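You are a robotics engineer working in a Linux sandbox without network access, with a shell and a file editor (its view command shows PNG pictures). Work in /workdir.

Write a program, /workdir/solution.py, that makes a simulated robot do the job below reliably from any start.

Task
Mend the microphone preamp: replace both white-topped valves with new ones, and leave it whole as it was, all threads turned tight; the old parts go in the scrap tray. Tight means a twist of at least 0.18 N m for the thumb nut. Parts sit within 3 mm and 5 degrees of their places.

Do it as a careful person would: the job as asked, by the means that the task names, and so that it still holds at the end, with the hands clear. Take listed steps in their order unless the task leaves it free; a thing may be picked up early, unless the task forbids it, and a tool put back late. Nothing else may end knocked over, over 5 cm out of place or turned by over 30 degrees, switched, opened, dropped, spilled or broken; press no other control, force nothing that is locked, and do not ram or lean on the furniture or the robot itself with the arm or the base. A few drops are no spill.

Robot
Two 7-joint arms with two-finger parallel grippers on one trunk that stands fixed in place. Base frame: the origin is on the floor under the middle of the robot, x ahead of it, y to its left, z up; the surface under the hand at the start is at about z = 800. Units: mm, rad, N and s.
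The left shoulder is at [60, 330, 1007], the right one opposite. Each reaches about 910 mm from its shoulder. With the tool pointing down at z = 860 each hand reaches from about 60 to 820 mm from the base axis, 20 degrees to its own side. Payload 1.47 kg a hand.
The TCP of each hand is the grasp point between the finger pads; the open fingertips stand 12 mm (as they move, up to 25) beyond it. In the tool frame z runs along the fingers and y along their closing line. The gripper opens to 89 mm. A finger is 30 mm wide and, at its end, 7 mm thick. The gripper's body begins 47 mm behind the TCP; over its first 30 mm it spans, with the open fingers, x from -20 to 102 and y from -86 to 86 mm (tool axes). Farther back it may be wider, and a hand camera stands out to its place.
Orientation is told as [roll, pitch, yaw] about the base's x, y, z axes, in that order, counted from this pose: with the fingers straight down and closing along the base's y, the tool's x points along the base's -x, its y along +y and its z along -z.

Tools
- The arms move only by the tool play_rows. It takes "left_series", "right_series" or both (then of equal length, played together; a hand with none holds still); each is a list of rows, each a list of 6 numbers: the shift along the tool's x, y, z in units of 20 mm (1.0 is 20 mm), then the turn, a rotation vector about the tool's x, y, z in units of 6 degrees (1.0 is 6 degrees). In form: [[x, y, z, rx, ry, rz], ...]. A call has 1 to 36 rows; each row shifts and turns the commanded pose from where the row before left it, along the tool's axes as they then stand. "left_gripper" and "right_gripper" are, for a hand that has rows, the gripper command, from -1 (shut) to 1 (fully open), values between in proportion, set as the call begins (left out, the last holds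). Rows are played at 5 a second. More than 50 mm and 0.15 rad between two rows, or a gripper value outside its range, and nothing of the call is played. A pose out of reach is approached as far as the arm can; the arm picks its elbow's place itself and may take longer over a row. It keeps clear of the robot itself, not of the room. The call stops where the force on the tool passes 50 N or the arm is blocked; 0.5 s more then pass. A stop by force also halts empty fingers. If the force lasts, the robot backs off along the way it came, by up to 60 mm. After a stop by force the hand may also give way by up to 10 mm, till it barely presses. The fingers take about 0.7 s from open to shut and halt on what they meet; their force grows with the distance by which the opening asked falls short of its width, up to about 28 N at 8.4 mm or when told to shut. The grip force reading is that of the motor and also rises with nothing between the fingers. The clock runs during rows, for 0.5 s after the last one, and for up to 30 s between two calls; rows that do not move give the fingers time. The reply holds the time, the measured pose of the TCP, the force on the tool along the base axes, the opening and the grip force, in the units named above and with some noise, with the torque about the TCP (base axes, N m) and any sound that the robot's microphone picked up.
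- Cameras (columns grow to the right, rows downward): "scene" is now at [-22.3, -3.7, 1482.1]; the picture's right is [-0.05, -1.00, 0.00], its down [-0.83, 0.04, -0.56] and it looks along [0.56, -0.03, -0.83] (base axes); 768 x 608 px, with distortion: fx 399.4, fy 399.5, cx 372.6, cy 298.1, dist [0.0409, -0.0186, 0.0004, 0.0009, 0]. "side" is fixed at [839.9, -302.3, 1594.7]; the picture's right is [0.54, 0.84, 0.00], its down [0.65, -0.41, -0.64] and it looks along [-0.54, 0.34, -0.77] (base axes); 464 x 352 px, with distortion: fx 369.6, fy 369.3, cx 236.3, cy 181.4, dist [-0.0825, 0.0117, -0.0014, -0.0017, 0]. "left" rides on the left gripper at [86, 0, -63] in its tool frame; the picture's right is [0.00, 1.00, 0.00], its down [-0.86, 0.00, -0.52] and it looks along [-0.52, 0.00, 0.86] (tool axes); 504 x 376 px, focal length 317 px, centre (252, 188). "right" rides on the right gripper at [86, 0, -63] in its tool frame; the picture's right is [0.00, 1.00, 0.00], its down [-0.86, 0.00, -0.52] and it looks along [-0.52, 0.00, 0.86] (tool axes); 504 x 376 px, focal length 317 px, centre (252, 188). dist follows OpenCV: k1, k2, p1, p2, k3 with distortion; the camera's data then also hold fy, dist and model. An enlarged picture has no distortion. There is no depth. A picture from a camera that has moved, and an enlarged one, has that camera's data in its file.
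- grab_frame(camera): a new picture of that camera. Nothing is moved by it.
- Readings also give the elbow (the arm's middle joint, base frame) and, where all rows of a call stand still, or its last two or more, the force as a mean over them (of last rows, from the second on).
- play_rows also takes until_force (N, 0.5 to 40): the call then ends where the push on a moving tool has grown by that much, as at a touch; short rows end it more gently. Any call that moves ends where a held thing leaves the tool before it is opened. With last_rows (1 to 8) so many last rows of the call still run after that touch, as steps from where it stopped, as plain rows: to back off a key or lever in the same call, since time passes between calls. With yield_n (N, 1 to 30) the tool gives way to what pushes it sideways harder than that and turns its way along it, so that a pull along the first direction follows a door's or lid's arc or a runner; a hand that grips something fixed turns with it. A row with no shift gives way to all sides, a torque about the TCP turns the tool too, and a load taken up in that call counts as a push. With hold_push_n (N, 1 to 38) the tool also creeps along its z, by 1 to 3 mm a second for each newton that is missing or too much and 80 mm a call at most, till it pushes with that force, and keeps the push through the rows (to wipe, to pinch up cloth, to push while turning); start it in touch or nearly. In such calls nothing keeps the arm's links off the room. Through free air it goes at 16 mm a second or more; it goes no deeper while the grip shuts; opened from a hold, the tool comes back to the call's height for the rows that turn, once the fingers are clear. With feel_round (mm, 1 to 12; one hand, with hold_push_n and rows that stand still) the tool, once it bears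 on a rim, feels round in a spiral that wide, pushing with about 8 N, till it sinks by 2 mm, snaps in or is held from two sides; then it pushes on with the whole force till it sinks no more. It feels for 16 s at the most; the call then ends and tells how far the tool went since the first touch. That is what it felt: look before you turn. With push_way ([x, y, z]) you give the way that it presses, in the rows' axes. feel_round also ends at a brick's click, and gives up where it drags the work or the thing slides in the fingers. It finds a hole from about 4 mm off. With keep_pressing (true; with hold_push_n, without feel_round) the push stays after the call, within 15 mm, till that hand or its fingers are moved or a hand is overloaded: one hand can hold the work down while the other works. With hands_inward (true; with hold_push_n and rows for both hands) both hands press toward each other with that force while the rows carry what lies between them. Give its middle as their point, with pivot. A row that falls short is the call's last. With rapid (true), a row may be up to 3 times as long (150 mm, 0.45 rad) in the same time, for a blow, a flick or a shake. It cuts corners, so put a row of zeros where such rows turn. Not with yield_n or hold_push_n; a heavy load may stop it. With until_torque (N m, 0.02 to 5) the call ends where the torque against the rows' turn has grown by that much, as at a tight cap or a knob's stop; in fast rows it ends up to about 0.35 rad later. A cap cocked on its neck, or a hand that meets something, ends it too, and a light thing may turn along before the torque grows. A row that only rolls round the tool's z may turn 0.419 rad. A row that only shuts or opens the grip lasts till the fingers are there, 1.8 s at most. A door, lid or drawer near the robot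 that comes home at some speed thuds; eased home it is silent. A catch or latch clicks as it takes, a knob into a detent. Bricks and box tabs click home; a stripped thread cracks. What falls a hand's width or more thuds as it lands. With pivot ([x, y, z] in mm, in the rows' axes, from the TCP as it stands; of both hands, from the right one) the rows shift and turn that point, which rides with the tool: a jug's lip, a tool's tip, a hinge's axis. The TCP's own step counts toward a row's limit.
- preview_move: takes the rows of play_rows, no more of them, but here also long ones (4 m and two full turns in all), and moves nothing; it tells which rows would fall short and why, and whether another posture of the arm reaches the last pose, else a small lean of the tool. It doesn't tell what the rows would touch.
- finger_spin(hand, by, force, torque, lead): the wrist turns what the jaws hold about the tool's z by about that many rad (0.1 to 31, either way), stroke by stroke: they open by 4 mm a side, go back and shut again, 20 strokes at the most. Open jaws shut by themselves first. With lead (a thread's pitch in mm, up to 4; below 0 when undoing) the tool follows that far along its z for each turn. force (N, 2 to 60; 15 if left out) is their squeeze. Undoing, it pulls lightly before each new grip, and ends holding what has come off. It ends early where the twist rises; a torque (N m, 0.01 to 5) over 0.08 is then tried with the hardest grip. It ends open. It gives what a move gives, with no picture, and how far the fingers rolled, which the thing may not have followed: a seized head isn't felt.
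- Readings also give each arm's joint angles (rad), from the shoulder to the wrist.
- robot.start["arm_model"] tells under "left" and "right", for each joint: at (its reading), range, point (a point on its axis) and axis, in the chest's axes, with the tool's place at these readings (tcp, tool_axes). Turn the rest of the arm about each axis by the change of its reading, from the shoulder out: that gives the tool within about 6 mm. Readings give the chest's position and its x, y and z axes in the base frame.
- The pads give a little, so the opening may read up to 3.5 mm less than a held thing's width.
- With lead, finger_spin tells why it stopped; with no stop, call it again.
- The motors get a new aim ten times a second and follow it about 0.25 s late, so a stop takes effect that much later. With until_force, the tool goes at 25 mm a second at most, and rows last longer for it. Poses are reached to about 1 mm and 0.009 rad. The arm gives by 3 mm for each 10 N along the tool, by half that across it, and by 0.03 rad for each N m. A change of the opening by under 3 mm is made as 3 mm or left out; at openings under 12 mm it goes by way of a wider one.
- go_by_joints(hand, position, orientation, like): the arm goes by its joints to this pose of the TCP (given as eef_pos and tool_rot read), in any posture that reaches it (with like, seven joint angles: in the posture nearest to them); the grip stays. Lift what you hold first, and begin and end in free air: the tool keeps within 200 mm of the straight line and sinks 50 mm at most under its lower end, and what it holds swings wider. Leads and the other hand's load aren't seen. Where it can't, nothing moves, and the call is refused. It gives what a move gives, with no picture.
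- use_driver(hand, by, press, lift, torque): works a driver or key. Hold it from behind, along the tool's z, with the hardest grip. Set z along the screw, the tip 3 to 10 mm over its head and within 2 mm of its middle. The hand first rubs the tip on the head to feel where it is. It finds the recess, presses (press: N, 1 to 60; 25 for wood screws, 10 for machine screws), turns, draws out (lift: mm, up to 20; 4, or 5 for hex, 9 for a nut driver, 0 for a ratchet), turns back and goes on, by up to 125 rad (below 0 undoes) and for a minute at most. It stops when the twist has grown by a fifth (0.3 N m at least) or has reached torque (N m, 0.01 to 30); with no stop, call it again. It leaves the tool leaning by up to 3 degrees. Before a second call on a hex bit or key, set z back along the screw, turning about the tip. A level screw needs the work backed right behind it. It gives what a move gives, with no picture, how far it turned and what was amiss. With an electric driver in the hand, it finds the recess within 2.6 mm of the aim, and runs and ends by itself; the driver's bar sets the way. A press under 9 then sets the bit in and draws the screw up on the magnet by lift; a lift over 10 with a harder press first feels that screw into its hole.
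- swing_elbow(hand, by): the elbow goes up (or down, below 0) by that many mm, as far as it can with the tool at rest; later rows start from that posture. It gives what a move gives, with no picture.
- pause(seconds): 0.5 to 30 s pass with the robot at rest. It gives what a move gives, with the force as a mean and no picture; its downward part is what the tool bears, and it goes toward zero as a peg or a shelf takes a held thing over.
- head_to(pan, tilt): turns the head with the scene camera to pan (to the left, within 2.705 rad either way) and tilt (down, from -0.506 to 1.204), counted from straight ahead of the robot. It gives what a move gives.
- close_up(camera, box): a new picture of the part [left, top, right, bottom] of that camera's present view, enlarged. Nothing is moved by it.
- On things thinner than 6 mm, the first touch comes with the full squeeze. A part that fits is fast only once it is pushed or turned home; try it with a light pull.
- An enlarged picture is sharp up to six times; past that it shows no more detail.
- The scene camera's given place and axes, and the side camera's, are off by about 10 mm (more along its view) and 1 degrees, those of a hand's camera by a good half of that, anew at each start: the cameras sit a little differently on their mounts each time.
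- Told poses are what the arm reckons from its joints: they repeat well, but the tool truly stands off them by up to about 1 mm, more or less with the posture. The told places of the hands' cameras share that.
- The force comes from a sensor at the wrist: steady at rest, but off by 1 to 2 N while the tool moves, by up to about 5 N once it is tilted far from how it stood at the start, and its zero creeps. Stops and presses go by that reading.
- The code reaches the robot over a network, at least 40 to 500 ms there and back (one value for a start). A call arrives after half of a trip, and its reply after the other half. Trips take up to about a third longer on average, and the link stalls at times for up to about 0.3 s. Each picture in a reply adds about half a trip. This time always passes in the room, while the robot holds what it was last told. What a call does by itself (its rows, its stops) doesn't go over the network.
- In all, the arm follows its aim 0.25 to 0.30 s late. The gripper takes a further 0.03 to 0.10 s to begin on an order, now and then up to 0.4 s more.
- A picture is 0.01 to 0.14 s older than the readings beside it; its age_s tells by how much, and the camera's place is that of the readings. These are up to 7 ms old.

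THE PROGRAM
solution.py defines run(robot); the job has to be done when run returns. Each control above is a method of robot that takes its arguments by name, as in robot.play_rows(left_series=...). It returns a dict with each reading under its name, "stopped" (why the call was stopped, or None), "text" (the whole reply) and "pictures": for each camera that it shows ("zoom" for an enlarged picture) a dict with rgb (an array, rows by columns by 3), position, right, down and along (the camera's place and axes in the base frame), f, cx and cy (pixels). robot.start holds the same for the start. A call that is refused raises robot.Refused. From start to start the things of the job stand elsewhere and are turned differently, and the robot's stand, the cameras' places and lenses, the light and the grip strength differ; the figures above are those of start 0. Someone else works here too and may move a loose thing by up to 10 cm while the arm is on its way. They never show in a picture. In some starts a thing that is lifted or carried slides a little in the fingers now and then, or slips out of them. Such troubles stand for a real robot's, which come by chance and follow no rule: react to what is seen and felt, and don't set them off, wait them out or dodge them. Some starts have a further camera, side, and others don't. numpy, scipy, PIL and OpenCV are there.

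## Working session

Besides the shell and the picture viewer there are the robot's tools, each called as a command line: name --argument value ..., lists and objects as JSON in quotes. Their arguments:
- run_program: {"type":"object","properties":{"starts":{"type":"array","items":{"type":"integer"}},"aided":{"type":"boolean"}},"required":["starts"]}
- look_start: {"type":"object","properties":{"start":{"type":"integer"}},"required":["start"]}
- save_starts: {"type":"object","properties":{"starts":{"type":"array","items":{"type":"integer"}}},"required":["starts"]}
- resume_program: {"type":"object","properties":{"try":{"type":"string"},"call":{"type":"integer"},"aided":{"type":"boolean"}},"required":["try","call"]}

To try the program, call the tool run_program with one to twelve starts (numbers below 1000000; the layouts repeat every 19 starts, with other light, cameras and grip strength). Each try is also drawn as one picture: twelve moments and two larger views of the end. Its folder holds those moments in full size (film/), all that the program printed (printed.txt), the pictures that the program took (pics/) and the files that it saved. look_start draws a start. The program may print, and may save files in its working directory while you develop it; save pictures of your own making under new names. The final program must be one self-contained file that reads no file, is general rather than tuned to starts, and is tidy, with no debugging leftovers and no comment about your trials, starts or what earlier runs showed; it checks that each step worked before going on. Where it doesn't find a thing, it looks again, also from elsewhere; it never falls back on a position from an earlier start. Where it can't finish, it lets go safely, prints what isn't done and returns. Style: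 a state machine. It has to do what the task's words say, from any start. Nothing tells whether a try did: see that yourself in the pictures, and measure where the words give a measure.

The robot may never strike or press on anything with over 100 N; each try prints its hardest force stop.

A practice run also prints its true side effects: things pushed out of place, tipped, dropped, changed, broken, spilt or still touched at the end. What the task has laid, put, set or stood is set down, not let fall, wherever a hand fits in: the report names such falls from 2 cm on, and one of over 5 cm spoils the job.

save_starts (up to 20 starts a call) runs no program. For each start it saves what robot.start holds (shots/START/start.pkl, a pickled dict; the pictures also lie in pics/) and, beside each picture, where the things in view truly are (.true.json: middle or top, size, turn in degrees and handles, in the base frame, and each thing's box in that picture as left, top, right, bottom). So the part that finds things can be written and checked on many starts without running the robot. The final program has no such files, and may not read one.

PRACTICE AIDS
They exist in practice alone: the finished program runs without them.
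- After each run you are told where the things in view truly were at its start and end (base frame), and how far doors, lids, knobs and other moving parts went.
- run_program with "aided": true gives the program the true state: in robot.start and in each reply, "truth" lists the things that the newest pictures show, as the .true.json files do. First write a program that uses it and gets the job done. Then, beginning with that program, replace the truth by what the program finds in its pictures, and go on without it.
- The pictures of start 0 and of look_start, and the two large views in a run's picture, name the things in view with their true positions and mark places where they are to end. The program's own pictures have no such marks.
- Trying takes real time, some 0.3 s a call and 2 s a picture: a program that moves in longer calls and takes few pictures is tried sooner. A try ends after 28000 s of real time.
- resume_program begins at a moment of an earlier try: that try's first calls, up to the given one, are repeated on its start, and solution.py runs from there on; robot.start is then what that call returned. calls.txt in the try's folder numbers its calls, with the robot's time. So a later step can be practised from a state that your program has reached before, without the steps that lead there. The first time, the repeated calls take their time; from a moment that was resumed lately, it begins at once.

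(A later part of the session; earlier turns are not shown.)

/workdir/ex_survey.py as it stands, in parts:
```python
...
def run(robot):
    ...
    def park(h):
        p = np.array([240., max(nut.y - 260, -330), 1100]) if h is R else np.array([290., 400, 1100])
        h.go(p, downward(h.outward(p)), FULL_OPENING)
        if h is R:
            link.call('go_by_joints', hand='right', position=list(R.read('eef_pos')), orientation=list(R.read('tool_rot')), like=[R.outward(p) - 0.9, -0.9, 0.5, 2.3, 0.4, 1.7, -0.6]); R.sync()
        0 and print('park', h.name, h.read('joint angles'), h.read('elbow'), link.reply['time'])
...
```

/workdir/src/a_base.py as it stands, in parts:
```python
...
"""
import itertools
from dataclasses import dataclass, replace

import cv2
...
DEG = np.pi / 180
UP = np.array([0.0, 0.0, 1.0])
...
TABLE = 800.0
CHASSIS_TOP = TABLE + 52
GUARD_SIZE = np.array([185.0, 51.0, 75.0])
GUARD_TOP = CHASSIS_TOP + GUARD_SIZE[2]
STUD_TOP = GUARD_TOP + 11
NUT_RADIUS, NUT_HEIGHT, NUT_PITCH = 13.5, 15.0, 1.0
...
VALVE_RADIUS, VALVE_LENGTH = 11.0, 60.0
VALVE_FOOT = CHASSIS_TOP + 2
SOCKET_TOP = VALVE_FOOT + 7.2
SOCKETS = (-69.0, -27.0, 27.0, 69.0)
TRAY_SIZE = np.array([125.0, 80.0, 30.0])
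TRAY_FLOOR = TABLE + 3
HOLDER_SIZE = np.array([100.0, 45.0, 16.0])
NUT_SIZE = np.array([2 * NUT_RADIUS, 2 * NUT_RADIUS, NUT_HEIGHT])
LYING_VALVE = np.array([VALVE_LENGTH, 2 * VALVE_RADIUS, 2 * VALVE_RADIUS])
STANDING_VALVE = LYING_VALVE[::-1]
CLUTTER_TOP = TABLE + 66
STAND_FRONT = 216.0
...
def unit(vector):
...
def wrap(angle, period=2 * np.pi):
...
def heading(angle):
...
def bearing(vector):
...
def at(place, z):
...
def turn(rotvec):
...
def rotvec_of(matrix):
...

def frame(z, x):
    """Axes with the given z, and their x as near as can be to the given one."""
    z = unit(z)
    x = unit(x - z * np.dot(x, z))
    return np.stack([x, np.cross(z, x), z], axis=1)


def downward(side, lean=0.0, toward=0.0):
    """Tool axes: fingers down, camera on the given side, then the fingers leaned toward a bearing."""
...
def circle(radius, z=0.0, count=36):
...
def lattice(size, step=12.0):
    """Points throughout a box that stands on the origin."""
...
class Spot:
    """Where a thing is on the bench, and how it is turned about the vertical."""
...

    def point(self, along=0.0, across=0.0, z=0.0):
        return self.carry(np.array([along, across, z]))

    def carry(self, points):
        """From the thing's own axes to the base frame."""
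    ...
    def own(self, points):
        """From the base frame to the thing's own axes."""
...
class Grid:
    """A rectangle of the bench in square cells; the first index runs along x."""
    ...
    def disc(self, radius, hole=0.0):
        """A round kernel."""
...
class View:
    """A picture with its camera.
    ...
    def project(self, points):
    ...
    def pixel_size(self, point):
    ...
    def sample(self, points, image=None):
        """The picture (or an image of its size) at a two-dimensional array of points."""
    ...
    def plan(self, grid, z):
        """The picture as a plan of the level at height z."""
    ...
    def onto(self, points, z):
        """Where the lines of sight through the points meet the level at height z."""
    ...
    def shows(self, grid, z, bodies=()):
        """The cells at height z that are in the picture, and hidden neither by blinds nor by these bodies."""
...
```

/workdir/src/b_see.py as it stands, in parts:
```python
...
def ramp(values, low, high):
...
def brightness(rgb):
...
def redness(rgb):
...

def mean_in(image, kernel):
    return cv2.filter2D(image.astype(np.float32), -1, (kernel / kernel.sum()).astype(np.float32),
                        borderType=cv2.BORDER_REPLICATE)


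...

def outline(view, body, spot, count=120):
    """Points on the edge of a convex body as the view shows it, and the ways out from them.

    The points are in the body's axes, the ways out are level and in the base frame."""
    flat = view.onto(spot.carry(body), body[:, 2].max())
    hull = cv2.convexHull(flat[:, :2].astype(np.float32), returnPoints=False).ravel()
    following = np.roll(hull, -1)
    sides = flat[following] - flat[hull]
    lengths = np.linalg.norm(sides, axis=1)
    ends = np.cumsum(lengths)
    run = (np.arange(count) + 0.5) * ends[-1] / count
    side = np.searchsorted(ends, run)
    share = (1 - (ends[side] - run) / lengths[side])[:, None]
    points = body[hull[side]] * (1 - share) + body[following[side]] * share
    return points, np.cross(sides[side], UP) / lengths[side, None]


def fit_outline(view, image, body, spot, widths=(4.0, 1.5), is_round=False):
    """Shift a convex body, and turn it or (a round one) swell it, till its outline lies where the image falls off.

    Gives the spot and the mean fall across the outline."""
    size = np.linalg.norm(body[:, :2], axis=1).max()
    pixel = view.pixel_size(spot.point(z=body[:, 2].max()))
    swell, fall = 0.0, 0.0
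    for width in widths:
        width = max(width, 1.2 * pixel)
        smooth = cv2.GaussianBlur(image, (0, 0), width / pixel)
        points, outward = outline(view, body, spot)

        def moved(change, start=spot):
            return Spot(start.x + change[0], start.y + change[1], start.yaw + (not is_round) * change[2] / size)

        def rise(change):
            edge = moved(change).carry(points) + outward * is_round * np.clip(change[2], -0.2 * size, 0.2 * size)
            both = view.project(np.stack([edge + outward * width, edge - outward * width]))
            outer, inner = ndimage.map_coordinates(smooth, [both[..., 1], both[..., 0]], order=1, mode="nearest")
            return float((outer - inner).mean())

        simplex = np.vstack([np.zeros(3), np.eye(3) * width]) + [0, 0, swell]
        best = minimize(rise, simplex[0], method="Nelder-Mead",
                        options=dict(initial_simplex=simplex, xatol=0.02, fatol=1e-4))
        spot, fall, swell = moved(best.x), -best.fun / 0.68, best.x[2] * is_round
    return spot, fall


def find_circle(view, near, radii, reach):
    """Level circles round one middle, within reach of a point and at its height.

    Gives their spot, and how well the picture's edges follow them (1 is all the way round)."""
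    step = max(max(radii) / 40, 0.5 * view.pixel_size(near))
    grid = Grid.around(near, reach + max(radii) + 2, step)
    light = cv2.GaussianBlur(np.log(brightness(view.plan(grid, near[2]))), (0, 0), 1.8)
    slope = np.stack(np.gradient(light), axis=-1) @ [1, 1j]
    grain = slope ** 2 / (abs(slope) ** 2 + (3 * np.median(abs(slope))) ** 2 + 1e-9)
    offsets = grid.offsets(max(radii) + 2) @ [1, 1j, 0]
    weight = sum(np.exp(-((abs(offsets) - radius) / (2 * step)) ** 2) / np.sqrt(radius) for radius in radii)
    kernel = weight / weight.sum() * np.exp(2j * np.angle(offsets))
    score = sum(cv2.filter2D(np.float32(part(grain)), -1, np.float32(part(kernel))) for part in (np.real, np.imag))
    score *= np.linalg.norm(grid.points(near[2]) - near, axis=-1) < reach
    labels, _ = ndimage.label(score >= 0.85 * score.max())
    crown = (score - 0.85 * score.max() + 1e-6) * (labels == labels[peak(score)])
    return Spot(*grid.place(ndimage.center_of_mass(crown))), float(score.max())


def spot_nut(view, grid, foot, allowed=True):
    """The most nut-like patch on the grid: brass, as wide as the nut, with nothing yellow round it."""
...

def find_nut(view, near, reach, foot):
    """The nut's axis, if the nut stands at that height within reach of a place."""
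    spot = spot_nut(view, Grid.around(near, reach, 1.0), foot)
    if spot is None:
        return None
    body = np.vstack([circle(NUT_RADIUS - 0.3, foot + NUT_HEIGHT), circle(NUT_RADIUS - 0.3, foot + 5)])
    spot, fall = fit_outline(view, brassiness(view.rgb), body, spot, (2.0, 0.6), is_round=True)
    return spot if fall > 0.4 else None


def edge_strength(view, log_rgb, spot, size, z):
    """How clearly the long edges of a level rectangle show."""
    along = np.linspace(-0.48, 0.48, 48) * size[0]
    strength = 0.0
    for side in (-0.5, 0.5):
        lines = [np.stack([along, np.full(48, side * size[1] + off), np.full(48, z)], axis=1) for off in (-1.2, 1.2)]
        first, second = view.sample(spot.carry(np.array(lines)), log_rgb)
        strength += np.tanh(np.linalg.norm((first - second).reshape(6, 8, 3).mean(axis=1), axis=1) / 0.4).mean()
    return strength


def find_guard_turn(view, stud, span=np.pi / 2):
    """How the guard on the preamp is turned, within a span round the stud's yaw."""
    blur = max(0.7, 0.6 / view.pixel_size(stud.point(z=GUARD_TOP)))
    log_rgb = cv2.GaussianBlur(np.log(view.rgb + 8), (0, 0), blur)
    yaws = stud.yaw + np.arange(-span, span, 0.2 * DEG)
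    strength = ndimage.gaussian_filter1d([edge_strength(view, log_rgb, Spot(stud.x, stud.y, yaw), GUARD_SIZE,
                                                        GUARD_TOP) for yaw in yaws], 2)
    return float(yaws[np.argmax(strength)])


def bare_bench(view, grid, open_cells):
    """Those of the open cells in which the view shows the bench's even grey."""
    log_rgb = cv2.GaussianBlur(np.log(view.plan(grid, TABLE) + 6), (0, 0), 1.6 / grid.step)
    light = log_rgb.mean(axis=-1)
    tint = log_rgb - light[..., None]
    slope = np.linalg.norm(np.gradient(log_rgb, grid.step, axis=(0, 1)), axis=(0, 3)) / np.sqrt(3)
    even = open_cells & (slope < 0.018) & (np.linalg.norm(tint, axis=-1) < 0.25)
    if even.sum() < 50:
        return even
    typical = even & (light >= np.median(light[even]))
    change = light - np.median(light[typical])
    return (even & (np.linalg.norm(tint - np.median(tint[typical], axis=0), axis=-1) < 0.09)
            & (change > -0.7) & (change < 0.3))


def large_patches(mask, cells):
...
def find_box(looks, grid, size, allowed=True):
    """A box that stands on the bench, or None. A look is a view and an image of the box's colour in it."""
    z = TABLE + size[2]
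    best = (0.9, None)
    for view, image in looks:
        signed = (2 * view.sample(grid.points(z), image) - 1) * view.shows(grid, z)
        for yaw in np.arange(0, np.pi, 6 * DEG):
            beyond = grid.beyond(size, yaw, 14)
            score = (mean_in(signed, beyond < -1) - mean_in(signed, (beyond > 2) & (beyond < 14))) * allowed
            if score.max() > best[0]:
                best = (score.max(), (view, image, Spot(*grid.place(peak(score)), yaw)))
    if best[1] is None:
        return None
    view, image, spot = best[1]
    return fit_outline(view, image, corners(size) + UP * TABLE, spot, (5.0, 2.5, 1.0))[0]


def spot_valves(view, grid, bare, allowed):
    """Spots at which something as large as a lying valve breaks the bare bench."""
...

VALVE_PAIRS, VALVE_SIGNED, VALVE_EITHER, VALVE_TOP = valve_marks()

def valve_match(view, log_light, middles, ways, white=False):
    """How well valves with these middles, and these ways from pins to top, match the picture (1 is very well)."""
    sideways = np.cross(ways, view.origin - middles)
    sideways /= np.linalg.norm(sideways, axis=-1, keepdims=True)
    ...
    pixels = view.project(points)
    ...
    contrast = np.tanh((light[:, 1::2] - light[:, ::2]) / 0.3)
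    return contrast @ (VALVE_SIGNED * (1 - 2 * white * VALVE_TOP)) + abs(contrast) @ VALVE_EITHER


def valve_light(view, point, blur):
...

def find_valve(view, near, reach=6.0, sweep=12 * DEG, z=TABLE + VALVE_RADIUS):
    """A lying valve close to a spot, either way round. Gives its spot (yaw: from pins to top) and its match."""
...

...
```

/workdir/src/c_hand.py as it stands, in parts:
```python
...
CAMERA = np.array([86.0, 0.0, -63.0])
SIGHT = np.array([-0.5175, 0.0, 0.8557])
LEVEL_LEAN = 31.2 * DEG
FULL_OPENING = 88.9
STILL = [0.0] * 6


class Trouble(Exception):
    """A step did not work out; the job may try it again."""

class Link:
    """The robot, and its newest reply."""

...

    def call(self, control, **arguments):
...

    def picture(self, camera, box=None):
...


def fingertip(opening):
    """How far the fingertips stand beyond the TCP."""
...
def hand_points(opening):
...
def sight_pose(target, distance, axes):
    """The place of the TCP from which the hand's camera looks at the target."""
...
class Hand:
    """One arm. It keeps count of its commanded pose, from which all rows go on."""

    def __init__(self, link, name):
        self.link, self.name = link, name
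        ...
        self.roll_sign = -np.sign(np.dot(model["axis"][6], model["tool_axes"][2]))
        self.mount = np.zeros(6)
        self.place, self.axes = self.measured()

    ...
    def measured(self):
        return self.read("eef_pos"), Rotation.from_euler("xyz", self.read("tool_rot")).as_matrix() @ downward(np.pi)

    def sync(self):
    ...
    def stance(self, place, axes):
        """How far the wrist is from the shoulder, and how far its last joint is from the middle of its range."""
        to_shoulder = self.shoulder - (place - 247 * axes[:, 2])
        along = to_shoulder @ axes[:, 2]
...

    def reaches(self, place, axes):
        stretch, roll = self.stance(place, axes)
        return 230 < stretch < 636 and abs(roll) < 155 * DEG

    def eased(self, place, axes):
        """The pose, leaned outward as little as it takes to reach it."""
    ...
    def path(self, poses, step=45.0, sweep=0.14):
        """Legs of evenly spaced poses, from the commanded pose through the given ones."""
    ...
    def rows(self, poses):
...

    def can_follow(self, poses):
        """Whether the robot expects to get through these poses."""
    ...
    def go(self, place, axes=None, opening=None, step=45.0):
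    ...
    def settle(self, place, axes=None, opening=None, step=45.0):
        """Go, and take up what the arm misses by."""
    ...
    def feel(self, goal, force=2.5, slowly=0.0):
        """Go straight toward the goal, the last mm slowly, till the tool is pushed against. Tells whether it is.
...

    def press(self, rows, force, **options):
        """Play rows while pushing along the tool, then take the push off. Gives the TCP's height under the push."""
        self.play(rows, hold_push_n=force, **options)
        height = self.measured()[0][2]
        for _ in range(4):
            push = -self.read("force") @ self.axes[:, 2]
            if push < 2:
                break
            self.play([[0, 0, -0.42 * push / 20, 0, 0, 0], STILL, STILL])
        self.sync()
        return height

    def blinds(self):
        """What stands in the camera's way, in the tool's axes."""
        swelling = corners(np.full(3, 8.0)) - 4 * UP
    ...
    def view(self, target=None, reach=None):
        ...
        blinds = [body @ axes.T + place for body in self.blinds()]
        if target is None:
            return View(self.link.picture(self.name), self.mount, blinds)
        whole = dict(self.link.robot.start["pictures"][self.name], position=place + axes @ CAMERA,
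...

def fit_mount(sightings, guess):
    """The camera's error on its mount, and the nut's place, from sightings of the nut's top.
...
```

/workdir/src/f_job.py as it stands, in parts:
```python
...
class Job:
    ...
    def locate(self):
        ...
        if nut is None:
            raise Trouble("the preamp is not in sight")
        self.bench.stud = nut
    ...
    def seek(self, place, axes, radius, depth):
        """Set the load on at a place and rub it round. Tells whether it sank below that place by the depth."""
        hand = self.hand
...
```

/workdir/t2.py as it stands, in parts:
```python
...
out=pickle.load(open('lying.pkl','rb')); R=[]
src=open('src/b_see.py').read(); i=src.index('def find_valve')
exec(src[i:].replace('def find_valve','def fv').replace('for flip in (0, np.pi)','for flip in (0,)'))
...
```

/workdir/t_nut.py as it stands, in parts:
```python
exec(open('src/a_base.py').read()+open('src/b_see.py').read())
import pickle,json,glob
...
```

```bash
cd /workdir && mkdir -p old/v1 && cp src/* old/v1/ && python - <<'E'
import re
def sub(s,a,b,new):
    i=s.index(a); j=s.index(b,i) if b else len(s); return s[:i]+new+s[j:]
# ---------------- a_base
s=open('src/a_base.py').read()
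s=s.replace("import itertools\n","import itertools\nfrom collections import Counter\n")
s=s.replace("SOCKET_TOP = VALVE_FOOT + 7.2\n","VALVE_TOP = VALVE_FOOT + VALVE_LENGTH\nSOCKET_TOP = VALVE_FOOT + 7.2\n")
s=s.replace("CLUTTER_TOP =","NUT_CIRCLES, SOCKET_CIRCLES, GUARD_CIRCLES = (13.1, 3.5), (13.0, 6.8), (4.4,)\nCLUTTER_TOP =")
s=s.replace('''    def point(self, along=0.0''','''    def turned_to(self, yaw):
        return Spot(self.x, self.y, yaw)

    def point(self, along=0.0''')
open('src/a_base.py','w').write(s)
# ---------------- b_see
s=open('src/b_see.py').read()
s=s.replace("def mean_in(",'''def darkness(rgb):
    """The guard's dark grey, in a picture scaled so that the bench is 100."""
    return ramp(-rgb.max(axis=-1), -68, -52)


def mean_in(''')
s=sub(s,"def fit_outline(","def find_circle(",'''def fit_outline(view, image, body, spot, widths=(5.0, 2.5, 1.0)):
    """Shift and turn a convex body till its outline lies where the image falls off."""
    size = np.linalg.norm(body[:, :2], axis=1).max()
    pixel = view.pixel_size(spot.point(z=body[:, 2].max()))
    for width in np.maximum(widths, 1.2 * pixel):
        smooth = cv2.GaussianBlur(image, (0, 0), width / pixel)
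        points, outward = outline(view, body, spot)

        def moved(change, start=spot):
            return Spot(start.x + change[0], start.y + change[1], start.yaw + change[2] / size)

        def rise(change):
            edge = moved(change).carry(points)
            both = view.project(np.stack([edge + outward * width, edge - outward * width]))
            outer, inner = ndimage.map_coordinates(smooth, [both[..., 1], both[..., 0]], order=1, mode="nearest")
            return float((outer - inner).mean())

        spot = moved(descend(rise, np.zeros(3), width).x)
    return spot


''')
s=s.replace("def outline(",'''def descend(cost, start, step):
    simplex = start + np.vstack([np.zeros(len(start)), np.eye(len(start)) * step])
    return minimize(cost, start, method="Nelder-Mead", options=dict(initial_simplex=simplex, xatol=0.05, fatol=5e-4))


def outline(''')
s=sub(s,"def find_nut(","def edge_strength(",'''def find_nut(view, near, reach, foot):
    """The nut's axis, if the nut stands at that height within reach of a place."""
    spot = spot_nut(view, Grid.around(near, reach, 1.0), foot)
    if spot is None:
        return None
    spot, roundness = find_circle(view, spot.point(z=foot + NUT_HEIGHT), NUT_CIRCLES, 7)
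    return spot if roundness > 0.35 else None


''')
s=sub(s,"def find_guard_turn(","def bare_bench(",'''def find_guard_turn(view, hole, z=GUARD_TOP, span=np.pi / 2):
    """The spot of the guard's hole, turned within a span till it fits the guard's edges; and how clear these are."""
    blur = max(0.7, 0.6 / view.pixel_size(hole.point(z=z)))
    log_rgb = cv2.GaussianBlur(np.log(view.rgb + 8), (0, 0), blur)
    spots = [hole.turned_to(hole.yaw + change) for change in np.arange(-span, span, 0.2 * DEG)]
    strength = ndimage.gaussian_filter1d([edge_strength(view, log_rgb, spot, GUARD_SIZE, z) for spot in spots], 2)
    return spots[np.argmax(strength)], float(strength.max())


def read_socket(view, socket):
    """Whether a socket is empty, or holds an old valve (white top) or a sound one; the view is from above."""
    if find_circle(view, socket.point(z=SOCKET_TOP), SOCKET_CIRCLES, 6)[1] > 0.66:
        return "empty"
    chassis = np.array([[(along, across, CHASSIS_TOP) for along in range(-12, 13, 2)] for across in (-24, 24)])
    dome = np.array([circle(radius, VALVE_TOP - drop) for radius, drop in ((3, 5), (5, 6), (7, 7), (8.5, 9))])
    ground, top = (brightness(view.sample(socket.carry(points))) for points in (chassis, dome))
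    return "old" if np.percentile(top, 25) > 1.2 * np.median(ground) else "sound"


def read_tray(view, tray):
    """Points 2 mm apart inside the tray that the view shows, and for each whether it is something else than red."""
    points = tray.carry(Grid(8 - TRAY_SIZE / 2, TRAY_SIZE / 2 - 7, 2.0).points(TRAY_FLOOR + 10))
    grid = Grid.around(tray.xy, TRAY_SIZE[0], 2.0)
    shown = grid.read(view.shows(grid, TRAY_FLOOR + 10), points)
    return points[shown], (redness(view.sample(points)) < 0.3)[shown]


''')
s=s.replace("spot, (5.0, 2.5, 1.0))[0]","spot)")
s=s.replace("VALVE_TOP = valve_marks","VALVE_DARK = valve_marks").replace("white * VALVE_TOP","white * VALVE_DARK")
s=sub(s,"def find_valve(",None,'''def find_valve(view, near, reach=6.0, sweep=12 * DEG, white=False):
    """A lying valve close to a spot, either way round. Gives its spot (yaw: from pins to top) and its match."""
    z = TABLE + VALVE_RADIUS

    def match(log_light, poses):
        poses = np.atleast_2d(poses)
        yaws = near.yaw + poses[:, 2] / 25
        return valve_match(view, log_light, near.carry(np.c_[poses[:, :2], np.full(len(poses), z)]),
                           np.stack([np.cos(yaws), np.sin(yaws), 0 * yaws], axis=1), white)

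    rough, sharp = (valve_light(view, near.point(z=z), blur) for blur in (0.7, 0.4))
    results = []
    for flip in (0, np.pi):
        poses = np.array(list(itertools.product(np.arange(-reach - 3, reach + 3.1, 1.0),
                                                np.arange(-reach, reach + 0.1, 1.5),
                                                25 * (flip + np.arange(-sweep, sweep + 0.01, 4 * DEG)))))
        rough_match = np.concatenate([match(rough, some) for some in np.array_split(poses, 20)])
        results += [descend(lambda pose: -match(sharp, pose)[0], start, 0.7)
                    for start in poses[np.argsort(-rough_match)[:3]]]
    best = min(results, key=lambda result: result.fun)
    return Spot(*near.point(*best.x[:2])[:2], wrap(near.yaw + best.x[2] / 25)), -best.fun
''')
open('src/b_see.py','w').write(s)
# ---------------- c_hand
s=open('src/c_hand.py').read()
s=s.replace('''class Link:''','''class Missing(Trouble):
    """A thing is not where it was taken to be."""

    def __init__(self, name, what="is not where it was"):
        super().__init__(f"the {name} {what}")
        self.name = name


class Link:''')
s=s.replace("FULL_OPENING = 88.9\n","FULL_OPENING = 88.9\nWRIST = 247.0\n").replace("247 * axes","WRIST * axes")
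s=s.replace('''    """One arm. It keeps count of its commanded pose, from which all rows go on."""''','''    """One arm. It keeps count of its commanded pose, from which all rows go on.

    Its mount is its camera's error, its bias is how far off it reckons its own place."""''')
s=s.replace("        self.mount = np.zeros(6)\n","        self.mount, self.bias = np.zeros(6), np.zeros(3)\n")
s=s.replace('''        return self.read("eef_pos"), Rotation.from_euler("xyz", self.read("tool_rot")).as_matrix() @ downward(np.pi)''',
'''        turned = Rotation.from_euler("xyz", self.read("tool_rot")).as_matrix()
        return self.read("eef_pos") - self.bias, turned @ downward(np.pi)''')
s=sub(s,"    def can_follow(","    def go(",'''    def mind_elbow(self):
        """Keep the elbow off the trunk, and the right one turned in, clear of the shelf on the wall."""
        line = unit(self.place - WRIST * self.axes[:, 2] - self.shoulder)
        elbow = self.read("elbow") - self.shoulder
        elbow, up = elbow - line * (elbow @ line), UP - line * line[2]
        swivel = np.arctan2(elbow @ np.cross(up, line), elbow @ up)
        if abs(swivel) > 62 * DEG or (self.name == "right" and 3 * DEG < swivel < 28 * DEG):
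            rise = np.linalg.norm(elbow) * np.linalg.norm(up) * (np.cos(44 * DEG) - np.cos(swivel))
            if abs(rise) > 10:
                self.link.call("swing_elbow", hand=self.name, by=float(rise))
                self.sync()

    def is_at(self, place, axes, slack):
        now, now_axes = self.measured()
        return np.linalg.norm(now - place) < 6 * slack and angle_between(now_axes, axes) < 3 * DEG * slack

    def follow(self, poses, opening=None, step=45.0, slack=1.0):
        """Go through free air by way of the poses; a last stretch that falls short is tried once more."""
        for goals in (poses, poses[-1:]):
            way = [pose for leg in self.path(goals, step) for pose in leg + leg[-1:]]
            for part in np.array_split(np.arange(len(way)), np.ceil(len(way) / 7) if step > 20 else 1):
                stopped = self.play(self.rows([way[index] for index in part]), opening)["stopped"]
                if stopped:
                    self.sync()
                    raise Trouble(f"the {self.name} hand was stopped: {stopped}")
                self.place, self.axes = way[part[-1]]
                if part[-1] < len(way) - 1:
                    self.mind_elbow()
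            if self.is_at(*poses[-1], slack):
                return
            self.sync()
            self.mind_elbow()
        raise Trouble(f"the {self.name} hand fell short of its aim")

''')
s=sub(s,"    def press(","    def blinds(",'''    def press(self, rows, force, **options):
        """Play rows while pushing down, then take the push off. Gives the height under the push, and the reply."""
        down = -self.axes[2]
        reply = self.play(rows, hold_push_n=force, push_way=list(map(float, down)), **options)
        height = self.measured()[0][2]
        for _ in range(4):
            push = self.read("force")[2]
            if push < 2:
                break
            self.play([[*map(float, -0.42 * push * down / 20), 0.0, 0.0, 0.0], STILL, STILL])
        self.sync()
        return height, reply

''')
s=sub(s,"        if target is None:\n            return View(","def fit_mount(",'''        picture = self.link.picture(self.name, None if target is None else self.box_round(target, reach))
        return View(dict(picture, position=picture["position"] - self.bias), self.mount, blinds)

    def box_round(self, target, reach):
        place, axes = self.measured()
        whole = dict(self.link.robot.start["pictures"][self.name], position=place + axes @ CAMERA,
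                     right=axes[:, 1], down=axes @ np.cross(SIGHT, [0, 1, 0]), along=axes @ SIGHT)
        view = View(whole, self.mount)
        size = np.array(view.rgb.shape[1::-1], float)
        half = size / 2 * np.clip(2 * reach / view.pixel_size(target) / size[1], 1 / 6, 1)
        middle = np.clip(view.project(target), half, size - half)
        return [int(round(side)) for side in (*(middle - half), *(middle + half))]


''')
open('src/c_hand.py','w').write(s)
s=open('src/a_base.py').read()
s=s.replace("def frame(",'''def angle_between(axes, other):
    return float(np.linalg.norm(rotvec_of(axes.T @ other)))


def frame(''')
open('src/a_base.py','w').write(s)
E
cat > src/d_bench.py <<'E'


# ---------------------------------------------------------------- the bench

@dataclass(eq=False)
class Thing:
    """A box that stands for a thing, or for a part of one."""
    name: str
    size: np.ndarray
    spot: Spot
    foot: float = TABLE

    @property
    def top(self):
        return self.spot.point(z=self.foot + self.size[2])

    def raised(self, by):
        return replace(self, foot=self.foot + by)

    def corners(self, margin=0.0):
        return self.spot.carry(corners(self.size + [2 * margin, 2 * margin, 0]) + UP * self.foot)

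    def points(self):
        return self.spot.carry(lattice(self.size) + UP * self.foot)

    def distance(self, points):
        beyond = abs(self.spot.own(points) - UP * (self.foot + self.size[2] / 2)) - self.size / 2
        outside = np.linalg.norm(np.maximum(beyond, 0), axis=-1)
        if self.name != "tray":
            return outside
        from_wall = -beyond[..., :2].max(axis=-1) - 3
        return np.where(from_wall > 0, np.hypot(from_wall, outside), outside)

    def level_distance(self, points):
        return np.linalg.norm(np.maximum(abs(self.spot.own(points)) - self.size / 2, 0)[..., :2], axis=-1)


class Bench:
    """What is known of the preamp, of the loose things on and round it, and of the room between them."""

    def __init__(self):
        self.stud = Spot(450.0, 0.0)
        self.sockets = dict.fromkeys(SOCKETS, "unseen")
        self.things = []
        self.scrap = np.zeros((0, 3))
        self.grid = self.top = self.free = self.clutter = self.from_clutter = None

    def all(self, name):
        return [thing for thing in self.things if thing.name == name]

    def one(self, name):
        if not self.all(name):
            raise Missing(name, "is not in sight")
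        return self.all(name)[0]

    def forget(self, *names):
        self.things = [thing for thing in self.things if thing.name not in names]

    def on_preamp(self, name, size, along=0.0, across=0.0, foot=CHASSIS_TOP):
        return Thing(name, np.array(size, float), Spot(*self.stud.point(along, across)[:2], self.stud.yaw), foot)

    def preamp(self):
        parts = [self.on_preamp("chassis", (232, 132, 52), across=-29, foot=TABLE),
                 self.on_preamp("knobs", (200, 10, 38), across=41, foot=TABLE),
                 self.on_preamp("transformers", (210, 55, 62), across=-65),
                 self.on_preamp("stud", (5, 5, STUD_TOP - CHASSIS_TOP))]
        return parts + [self.on_preamp("seated valve", STANDING_VALVE, along, foot=VALVE_FOOT)
                        for along, content in self.sockets.items() if content != "empty"]

    def clearance(self, points, but=None):
        """How far the points are from all things but one; what is low down is left to the touch."""
        gap = min(thing.distance(points).min() for thing in self.preamp() + self.things if thing is not but)
        if self.grid is None:
            return gap
        high = points[points[:, 2] > TABLE + 25]
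        above = np.maximum(high[:, 2] - CLUTTER_TOP, 0)
        return min(gap, np.hypot(self.grid.read(self.from_clutter, high), above).min(initial=gap))

    def room_for(self, size, margin, yaws):
        """Spots at which a thing of that size would stand on the bare bench, with a margin all round."""
        points = self.grid.points(TABLE)
        free = self.free & (self.from_clutter > 20)
        free &= self.grid.x > min(thing.corners()[:, 0].min() for thing in self.preamp() + self.things)
        for thing in self.things:
            free &= thing.level_distance(points) > 3
        spots = []
        for yaw in yaws:
            roomy = mean_in(free, self.grid.beyond(size, yaw, margin) < margin) > 0.997
            spots += [Spot(*self.grid.place(4 * index), yaw) for index in np.argwhere(roomy[::4, ::4])]
        return spots

    def read(self, views, lacking, white):
        """Make out the bare bench, and the lacking things, in views from above. Gives spots that may hold a valve."""
        grid = self.grid = Grid((STAND_FRONT, self.stud.y - 220), (960, self.stud.y + 320), 2.0)
        solids = [thing.corners(1) for thing in self.preamp() + self.all("guard")]
        shown = [view.shows(grid, TABLE, solids) for view in views]
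        bares = [bare_bench(view, grid, cells) for view, cells in zip(views, shown)]
        bare = large_patches(np.any(bares, axis=0), 800)
        top = np.maximum.accumulate(np.maximum.accumulate(bare, axis=0)[:, ::-1], axis=1)[:, ::-1]
        near_top = cv2.dilate(top.astype(np.uint8), grid.disc(14)) > 0
        self.top = top
        self.clutter = top & ~self.filled(bare) & np.any(shown, axis=0)
        overhead = [grid.read(cells, view.onto(grid.points(TABLE + 35), TABLE)) for view, cells in zip(views, bares)]
        self.free = self.filled(bare) & self.filled(np.any(overhead, axis=0))
        self.read_boxes(views, bares, lacking)
        if "nut" in lacking:
            self.read_nut(views)
        self.sort_out_clutter()
        return self.likely_valves(views, bares, [cells & near_top for cells in shown], white)

    def filled(self, cells):
        return cv2.morphologyEx(cells.astype(np.uint8), cv2.MORPH_CLOSE, self.grid.disc(4)) > 0

    def sort_out_clutter(self):
        """Clutter is what stands on the bench and is none of the known things."""
        for thing in self.preamp() + self.things:
            self.clutter &= thing.level_distance(self.grid.points(TABLE)) > 14
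        core = cv2.erode(self.clutter.astype(np.uint8), self.grid.disc(6))
        self.from_clutter = ndimage.distance_transform_edt(core == 0) * self.grid.step

    def beside_preamp(self):
        return self.top & (self.preamp()[0].level_distance(self.grid.points(TABLE)) > 10)

    def read_boxes(self, views, bares, lacking):
        balanced = [(view, view.rgb * 100 / np.median(view.plan(self.grid, TABLE)[bare], axis=0))
                    for view, bare in zip(views, bares) if bare.any()]
        for name, size, colour in (("tray", TRAY_SIZE, redness), ("holder", HOLDER_SIZE, woodiness),
                                   ("guard", GUARD_SIZE, darkness)):
            if name in lacking:
                spot = find_box([(view, colour(rgb)) for view, rgb in balanced], self.grid, size, self.beside_preamp())
                if spot is not None:
                    self.things.append(Thing(name, size, spot))

    def read_nut(self, views):
        for view in views:
            spot = spot_nut(view, self.grid, TABLE, self.beside_preamp())
            spot = spot and find_nut(view, spot.xy, 20, TABLE)
            if spot is not None and not self.all("nut"):
                self.things.append(Thing("nut", NUT_SIZE, spot))

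    def likely_valves(self, views, bares, shown, white):
        found, spots = [], []
        for view, bare, cells in zip(views, bares, shown):
            cells = cells & view.shows(self.grid, TABLE + VALVE_RADIUS, [thing.corners(1) for thing in self.things])
            found += [find_valve(view, spot, white=each) for spot in spot_valves(view, self.grid, bare, cells)
                      for each in {False, white}]
        for spot, match in sorted(found, key=lambda pair: -pair[1]):
            if match > 0.25 and all(spot.gap(other) > 20 for other in spots):
                spots.append(spot)
        return spots
E
cat > src/e_work.py <<'E'


# ---------------------------------------------------------------- taking and putting

@dataclass(eq=False)
class Grip:
    """How a hand takes a thing: the tool's pose in the thing's own axes, and the fingers on the way in."""
    hand: "Worker"
    place: np.ndarray
    axes: np.ndarray
    width: float
    opening: float
    margin: float = 6.0
    aside: float = 0.0
    frees_top: bool = False

    def pose(self, thing):
        return thing.spot.carry(self.place + UP * thing.foot), turn(UP * thing.spot.yaw) @ self.axes

    def way_in(self, thing):
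        place, axes = self.pose(thing)
        return place + axes[:, 1] * self.aside, axes

    def lifts(self, thing, by=35.0):
        return all(self.hand.reaches(*self.pose(thing.raised(height)), 628) for height in (0, by))

    def fits(self, thing, but=None):
        return self.hand.fits(*self.way_in(thing), self.opening, self.margin, but or thing)

    def in_tool(self, points):
        return (points - self.place) @ self.axes


class Worker(Hand):
    """A hand that minds the things on the bench, and what it holds.

    Its aim is the pose at which it is about to take or put something; aims that failed are shunned."""

    def __init__(self, link, name, bench):
        super().__init__(link, name)
        self.bench = bench
        self.load = self.grip = self.aim = None
        self.shunned = []
        self.parked = False

    def play(self, rows, opening=None, **options):
        self.parked = False
        reply = super().play(rows, opening, **options)
        if self.load is not None and self.opening < self.grip.width - 8:
            lost, self.load = self.load, None
            self.sync()
            raise Missing(lost.name, "slipped from the fingers")
        return reply

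    def blinds(self):
        return super().blinds() + ([] if self.load is None else [self.grip.in_tool(corners(self.load.size))])

    def body(self, opening):
        points = hand_points(opening)
        return points if self.load is None else np.vstack([points, self.grip.in_tool(lattice(self.load.size))])

    def fits(self, place, axes, opening, margin, but=None):
        return (self.reaches(place, axes)
                and self.bench.clearance(hand_points(opening) @ axes.T + place, but) >= margin
                and not any(np.linalg.norm(place - other) < 6 and angle_between(axes, other_axes) < 6 * DEG
                            for other, other_axes in self.shunned))

    def is_clear(self, body, place, axes, margin=10.0):
        points = body @ axes.T + place
        return points[:, 2].min() > TABLE + margin and self.bench.clearance(points) > margin

    def route(self, place, axes, opening):
        """Poses that lead to the given one, over the things on the way and no higher."""
        body = np.vstack([self.body(self.opening), hand_points(opening)])
        for height in np.arange(min(self.place[2], place[2], 1130), 1140, 10):
            poses = [self.eased(at(end, height), end_axes) if height > end[2] else (end, end_axes)
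                     for end, end_axes in ((self.place, self.axes), (place, axes))]
            if all(self.is_clear(body, *pose) for pose in self.path(poses, 12, 0.07)[1]):
                return [*poses, (place, axes)]
        raise Trouble(f"the {self.name} hand has no free way")

    def travel(self, place, axes, opening=FULL_OPENING, slack=1.0):
        """Go round or over the things on the way; the opening holds for an empty hand."""
        if self.load is None:
            self.follow(self.route(place, axes, opening), opening, 45.0, slack)
        else:
            self.follow(self.route(place, axes, self.opening), None, 30.0, slack)

    def park(self):
        """Wait at the hand's own side, with the elbow turned in."""
        if self.parked:
            return
        left = self.name == "left"
        place = np.array([290.0, 400.0, 1100.0] if left else [240.0, max(self.bench.stud.y - 260, -330), 1100.0])
        outward = self.outward(place)
        self.travel(place, downward(outward), slack=10)
        posture = [-outward, -0.9, 0, 2.3, 0, 1.7, 0] if left else [outward - 0.9, -0.9, 0.5, 2.3, 0.4, 1.7, -0.6]
        with suppress(Trouble):
            self.link.call("go_by_joints", hand=self.name, position=list(self.read("eef_pos")),
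                           orientation=list(self.read("tool_rot")), like=posture)
        self.sync()
        self.parked = True

    def withdraw(self):
        """Get clear of the work after a trouble."""
        self.sync()
        if self.load is None and not self.parked and self.place[2] < 1050:
            self.let_go(max(self.opening + 6, 34.0), 50.0)
        elif self.load is not None and not self.is_clear(self.body(self.opening), self.place, self.axes):
            self.lift(30.0)

    def hover(self, target, axes, reach, nearest=75):
        """Look at a target from where the hand would go on to it."""
        for distance in range(nearest, 260, 15):
            pose = self.eased(target - axes[:, 2] * distance, axes)
            if self.is_clear(self.body(70.0), *pose):
                break
        self.travel(*pose, 70.0, slack=4)
        return self.view(target, reach)

    def look_down(self, target, distance, reach=None, side=None):
        """Look at a target from as nearly straight above as the arm can."""
        outward = self.outward(target)
        side = outward if side is None else side
        axes = downward(side, LEVEL_LEAN, side)
        place = sight_pose(target, distance, axes)
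        for _ in range(40):
            if self.stance(place, axes)[0] > 630:
                place = place - 10 * heading(outward)
        self.travel(place, axes, slack=4)
        return self.view() if reach is None else self.view(target, reach)

    def reach_round(self, thing, grip):
        """Bring the open fingers round a thing."""
        place, axes = self.aim = grip.way_in(thing)
        start = place - axes[:, 2] * (thing.top[2] + 10 + fingertip(grip.opening) - place[2]) / -axes[2, 2]
        self.travel(*self.eased(start, axes), grip.opening)
        self.settle(start, axes)
        if self.feel(place, 4.0):
            self.go(start)
            raise Missing(thing.name, "or something beside it stood in the fingers' way")
        self.aim = None

    def close_on(self, thing, grip):
        self.play([STILL] * 4, 0.0)
        if abs(self.opening - grip.width + 1) > 3:
            self.play([STILL] * 3, grip.opening)
            raise Missing(thing.name, "was not between the fingers")
        self.load, self.grip = thing, grip
        self.bench.things = [other for other in self.bench.things if other is not thing]

    def take(self, thing, grip):
        self.reach_round(thing, grip)
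        self.close_on(thing, grip)

    def lift(self, by, step=8.0):
        self.go(*self.eased(self.place + UP * by, self.axes), step=step)

    def let_go(self, opening, back=40.0):
        self.load = None
        self.play([STILL] * 3, opening)
        self.follow([self.eased(self.place - self.axes[:, 2] * back, self.axes)], step=15.0, slack=3)

    def set_down(self, place, axes):
        """Lower the load till it bears on what is under it, at about that pose."""
        self.aim = place, axes
        self.travel(*self.eased(place + UP * 24, axes))
        self.go(place + UP * 24, axes)
        if not self.feel(place - UP * 9, slowly=15.0) or self.place[2] > place[2] + 14:
            self.go(place + UP * 24)
            raise Trouble(f"the {self.load.name} found no firm stand")
        self.aim = None

    def put(self, placed):
        self.set_down(*self.grip.pose(placed))
        self.bench.things.append(placed)
        self.let_go(self.grip.opening)

    def rub_in(self, place, axes, depth):
        """Set the load on at a place and rub it round. Tells whether it sank below that place by the depth."""
        self.go(at(self.place, place[2] + 2.5))
        self.settle(place + UP * 2.5, axes)
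        if not self.feel(place - UP * (depth + 2), slowly=9.0) or self.place[2] < place[2] - depth:
            return True
        points = [*circle(1.0, count=6)] * 2 + [np.zeros(3)]
        return self.press(self.rows([(self.place + point, self.axes) for point in points]), 4)[0] < place[2] - depth

    def seek(self, place, axes, depth):
        """Try place after place round the given one, most of them the way in which a load slides, till it sinks."""
        around = Spot(*place[:2], bearing(axes[:, 0]))
        offsets = ((0, 0), (2.2, 0), (-2.2, 0), (0, 2), (0, -2), (4.4, 0), (-4.4, 0))
        if not any(self.rub_in(around.point(*offset, place[2]), axes, depth) for offset in offsets):
            raise Trouble(f"the {self.load.name} did not find its seat")

    def mate(self, place, axes, depth):
        """Feel for the height at which the load bears beside its seat, near that place, then seek the seat."""
        self.travel(*self.eased(place + UP * 24, axes))
        self.settle(place + UP * 11 + axes[:, 1] * 4.5, axes, step=10.0)
        if not self.feel(self.place - UP * 19, slowly=19.0):
            raise Trouble(f"the {self.load.name} did not meet its seat")
        self.seek(at(place, self.place[2]), axes, depth)


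# ---------------------------------------------------------------- choosing grips and places

PIN_END_HOLD = 8.0
TOP_HOLD = 54.0
ALL_ROUND = np.arange(-180, 180, 30) * DEG


def nut_grips(hand, nut):
    """Grips on the nut, the easiest for the wrist first."""
    outward = hand.outward(nut.spot.xy) - nut.spot.yaw
    return [Grip(hand, UP * 28.0, downward(outward + twist * DEG), NUT_SIZE[1], 44.0, 4.0)
            for twist in (0, 30, -30, 60, -60, 90, -90)]


def guard_grips(hands):
    leaned = [downward(side, lean * DEG, side) for side in (0, np.pi) for lean in (0, 12, 24, 36)]
    return [Grip(hand, UP * (GUARD_SIZE[2] - 9) - 8 * axes[:, 2], axes, GUARD_SIZE[1], 66.0)
            for axes in leaned for hand in hands]


def top_grip(hand, side=0.0):
    return Grip(hand, UP * TOP_HOLD, downward(side), STANDING_VALVE[1], 36.0)


def depth_above_table(axes, opening, width, aside):
    """How far beyond the TCP a lying valve's axis is when the fingertips just clear the bench."""
    lowest = min(axes[2] @ (x, aside + y * (opening / 2 + 7), fingertip(width)) for x in (-15, 15) for y in (-1, 1))
    return (2.2 - lowest - VALVE_RADIUS) / -axes[2, 2]


def lying_grips():
    """Grips on a lying valve, the plainest first: on its sides, and where the fingers don't fit there, its ends."""
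    found = []
    fingers = ((34, 5, 0, 0), (29, 3, 0, 12), (32, 2.5, 3.5, 20), (32, 2.5, -3.5, 20), (30, 1, 3.5, 140),
               (30, 1, -3.5, 140))
    for hold, side, pitch, roll, (opening, margin, aside, tightness) in itertools.product(
            (PIN_END_HOLD, 5, 11, 22, 30, 38, 44), (0, np.pi), range(-40, 41, 10), range(-16, 17, 8), fingers):
        axes = turn([roll * DEG, 0, 0]) @ turn([0, -pitch * DEG, 0]) @ downward(side)
        depth = depth_above_table(axes, opening, opening, aside)
        if depth - 10.5 * abs(np.tan(pitch * DEG)) < 23.5:
            frees_top = hold < 12 and -10 <= pitch <= 20
            cost = abs(pitch) + 2 * abs(roll) + abs(hold - (PIN_END_HOLD if frees_top else 30)) + side + tightness
            place = np.array([hold - VALVE_LENGTH / 2, 0, VALVE_RADIUS]) - axes[:, 2] * depth
            found.append((cost, Grip(None, place, axes, LYING_VALVE[1], opening, margin, aside, frees_top)))
    for side, roll, shift, (opening, margin, tightness) in itertools.product(
            (-np.pi / 2, np.pi / 2), range(-40, 41, 10), (0, 4, -4, 7, -7), ((72, 4, 100), (68, 2, 150))):
        axes = turn([roll * DEG, 0, 0]) @ downward(side)
        depth = depth_above_table(axes, opening, VALVE_LENGTH, 0) - shift * axes[2, 0] / -axes[2, 2]
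        if depth < 17:
            place = UP * VALVE_RADIUS - axes[:, 2] * depth + axes[:, 0] * shift
            found.append((tightness + abs(roll) + 2 * abs(shift), Grip(None, place, axes, VALVE_LENGTH, opening, margin)))
    return [grip for _, grip in sorted(found, key=lambda pair: pair[0])]


LYING_GRIPS = lying_grips()


def lying_grip(hands, valve, frees_top, among=None):
    """The plainest grip on a lying valve, or None; one that frees its top lets the other hand take it over."""
    grips = (replace(grip, hand=hand) for grip in LYING_GRIPS[:among] if grip.frees_top or not frees_top
             for hand in hands)
    return next((grip for grip in grips if grip.fits(valve)), None)


def plan_stand(bench, thing, grips, keep_free, suits=lambda placed: True):
    """One of the grips, and the thing as that grip stands it on the bench, away from the points to keep free."""
    from_edge = ndimage.distance_transform_edt(bench.top) * bench.grid.step
    shoulders = np.array([grip.hand.shoulder[:2] for grip in grips])
    yaws = np.arange(-90, 91, 15) * DEG if thing.name == "guard" else ALL_ROUND

    def cost(placed):
        crowding = 45 - placed.distance(keep_free).min(initial=45)
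        brink = max(35 - bench.grid.read(from_edge, placed.corners()).min(), 0)
        stretch = max(np.linalg.norm(shoulders - placed.spot.xy, axis=1).min() - 660, 0)
        return (crowding ** 2 / 8 + brink ** 2 / 10 + 0.5 * stretch + 0.3 * placed.spot.gap(bench.stud)
                + 10 * abs(wrap(placed.spot.yaw - thing.spot.yaw)))

    for margin in (20, 8) if "valve" in thing.name else (8, 3):
        spots = bench.room_for(thing.size, margin, yaws)
        for placed in sorted((replace(thing, spot=spot, foot=TABLE) for spot in spots), key=cost):
            grip = next((grip for grip in grips if grip.lifts(placed) and grip.fits(placed, thing)), None)
            if grip is not None and suits(placed):
                return grip, placed
    raise Trouble(f"there is no room for the {thing.name}")


def tray_places(bench, slants):
    """A valve as it would lie in the tray, clear of the walls and of the scrap, the ends of the tray first."""
    tray = bench.one("tray")
    for slant, along, side in itertools.product(slants, (-34, 34, -24, 24, -12, 12, 0), (1, -1)):
        spot = Spot(*tray.spot.point(along)[:2], tray.spot.yaw + side * slant * DEG)
        valve = Thing("stray valve", LYING_VALVE, spot, TRAY_FLOOR)
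        if tray.distance(valve.corners(-3)).min() > 3 and valve.level_distance(bench.scrap).min(initial=9) > 2:
            yield valve


def plan_lay_down(hand):
    """A pose in which a valve held by its top leans into the tray, as flat as can be; or None."""
    for slants, lean in itertools.product(((90, 70, 110), (55, 125), (30, 150, 0)), np.array([60, 45, 38, 30]) * DEG):
        for valve in tray_places(hand.bench, slants):
            axes = downward(valve.spot.yaw, lean, valve.spot.yaw)
            rest = max(6 * np.sin(lean), VALVE_RADIUS * np.sin(lean) - 7 * np.cos(lean))
            place = valve.spot.point(VALVE_LENGTH / 2 - 4, 0, TRAY_FLOOR + rest) - axes[:, 2] * TOP_HOLD
            if hand.fits(place, axes, 34, 4) and hand.stance(place, axes)[0] > 330:
                return place, axes
    return None


def plan_handover(giver, taker):
    """Poses in which the two hands, leaned toward each other, both hold the giver's valve."""
    stud = giver.bench.stud
    way_in_tool = giver.grip.axes[0]
    middle_in_tool = giver.grip.in_tool(UP * VALVE_RADIUS)
    lean = np.pi / 4 + np.arcsin(way_in_tool[2]) / 2
    way = unit([0, taker.shoulder[1], 0]) * np.sin(lean) + UP * np.cos(lean)
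    giver_axes = frame(way, UP) @ frame(way_in_tool, -UP).T
    taker_axes = frame(-way, -UP)
    for z, y, x in itertools.product(range(900, 1100, 20), (60, 100, 20), (0, -50, 50, -100, 100)):
        middle = np.array([np.clip(stud.x, 420, 500) + x, stud.y + y, z])
        giver_pose = middle - giver_axes @ middle_in_tool, giver_axes
        taker_pose = middle + way * (TOP_HOLD - VALVE_LENGTH / 2), taker_axes
        if (giver.fits(*giver_pose, 40, 18) and giver.stance(*giver_pose)[0] > 330
                and taker.fits(*taker_pose, 40, 18) and taker.stance(taker_pose[0] + way * 100, taker_axes)[0] > 330):
            return giver_pose, taker_pose
    raise Trouble("there is no room to hand the valve over")
E
sed -i 's/^from dataclasses/from contextlib import suppress\nfrom dataclasses/' src/a_base.py
python - <<'E'
s=open('/workdir/src/c_hand.py').read()
s=s.replace("def reaches(self, place, axes):","def reaches(self, place, axes, farthest=636):").replace("230 < stretch < 636","230 < stretch < farthest")
open('/workdir/src/c_hand.py','w').write(s)
E
```

```text
(no output)
```

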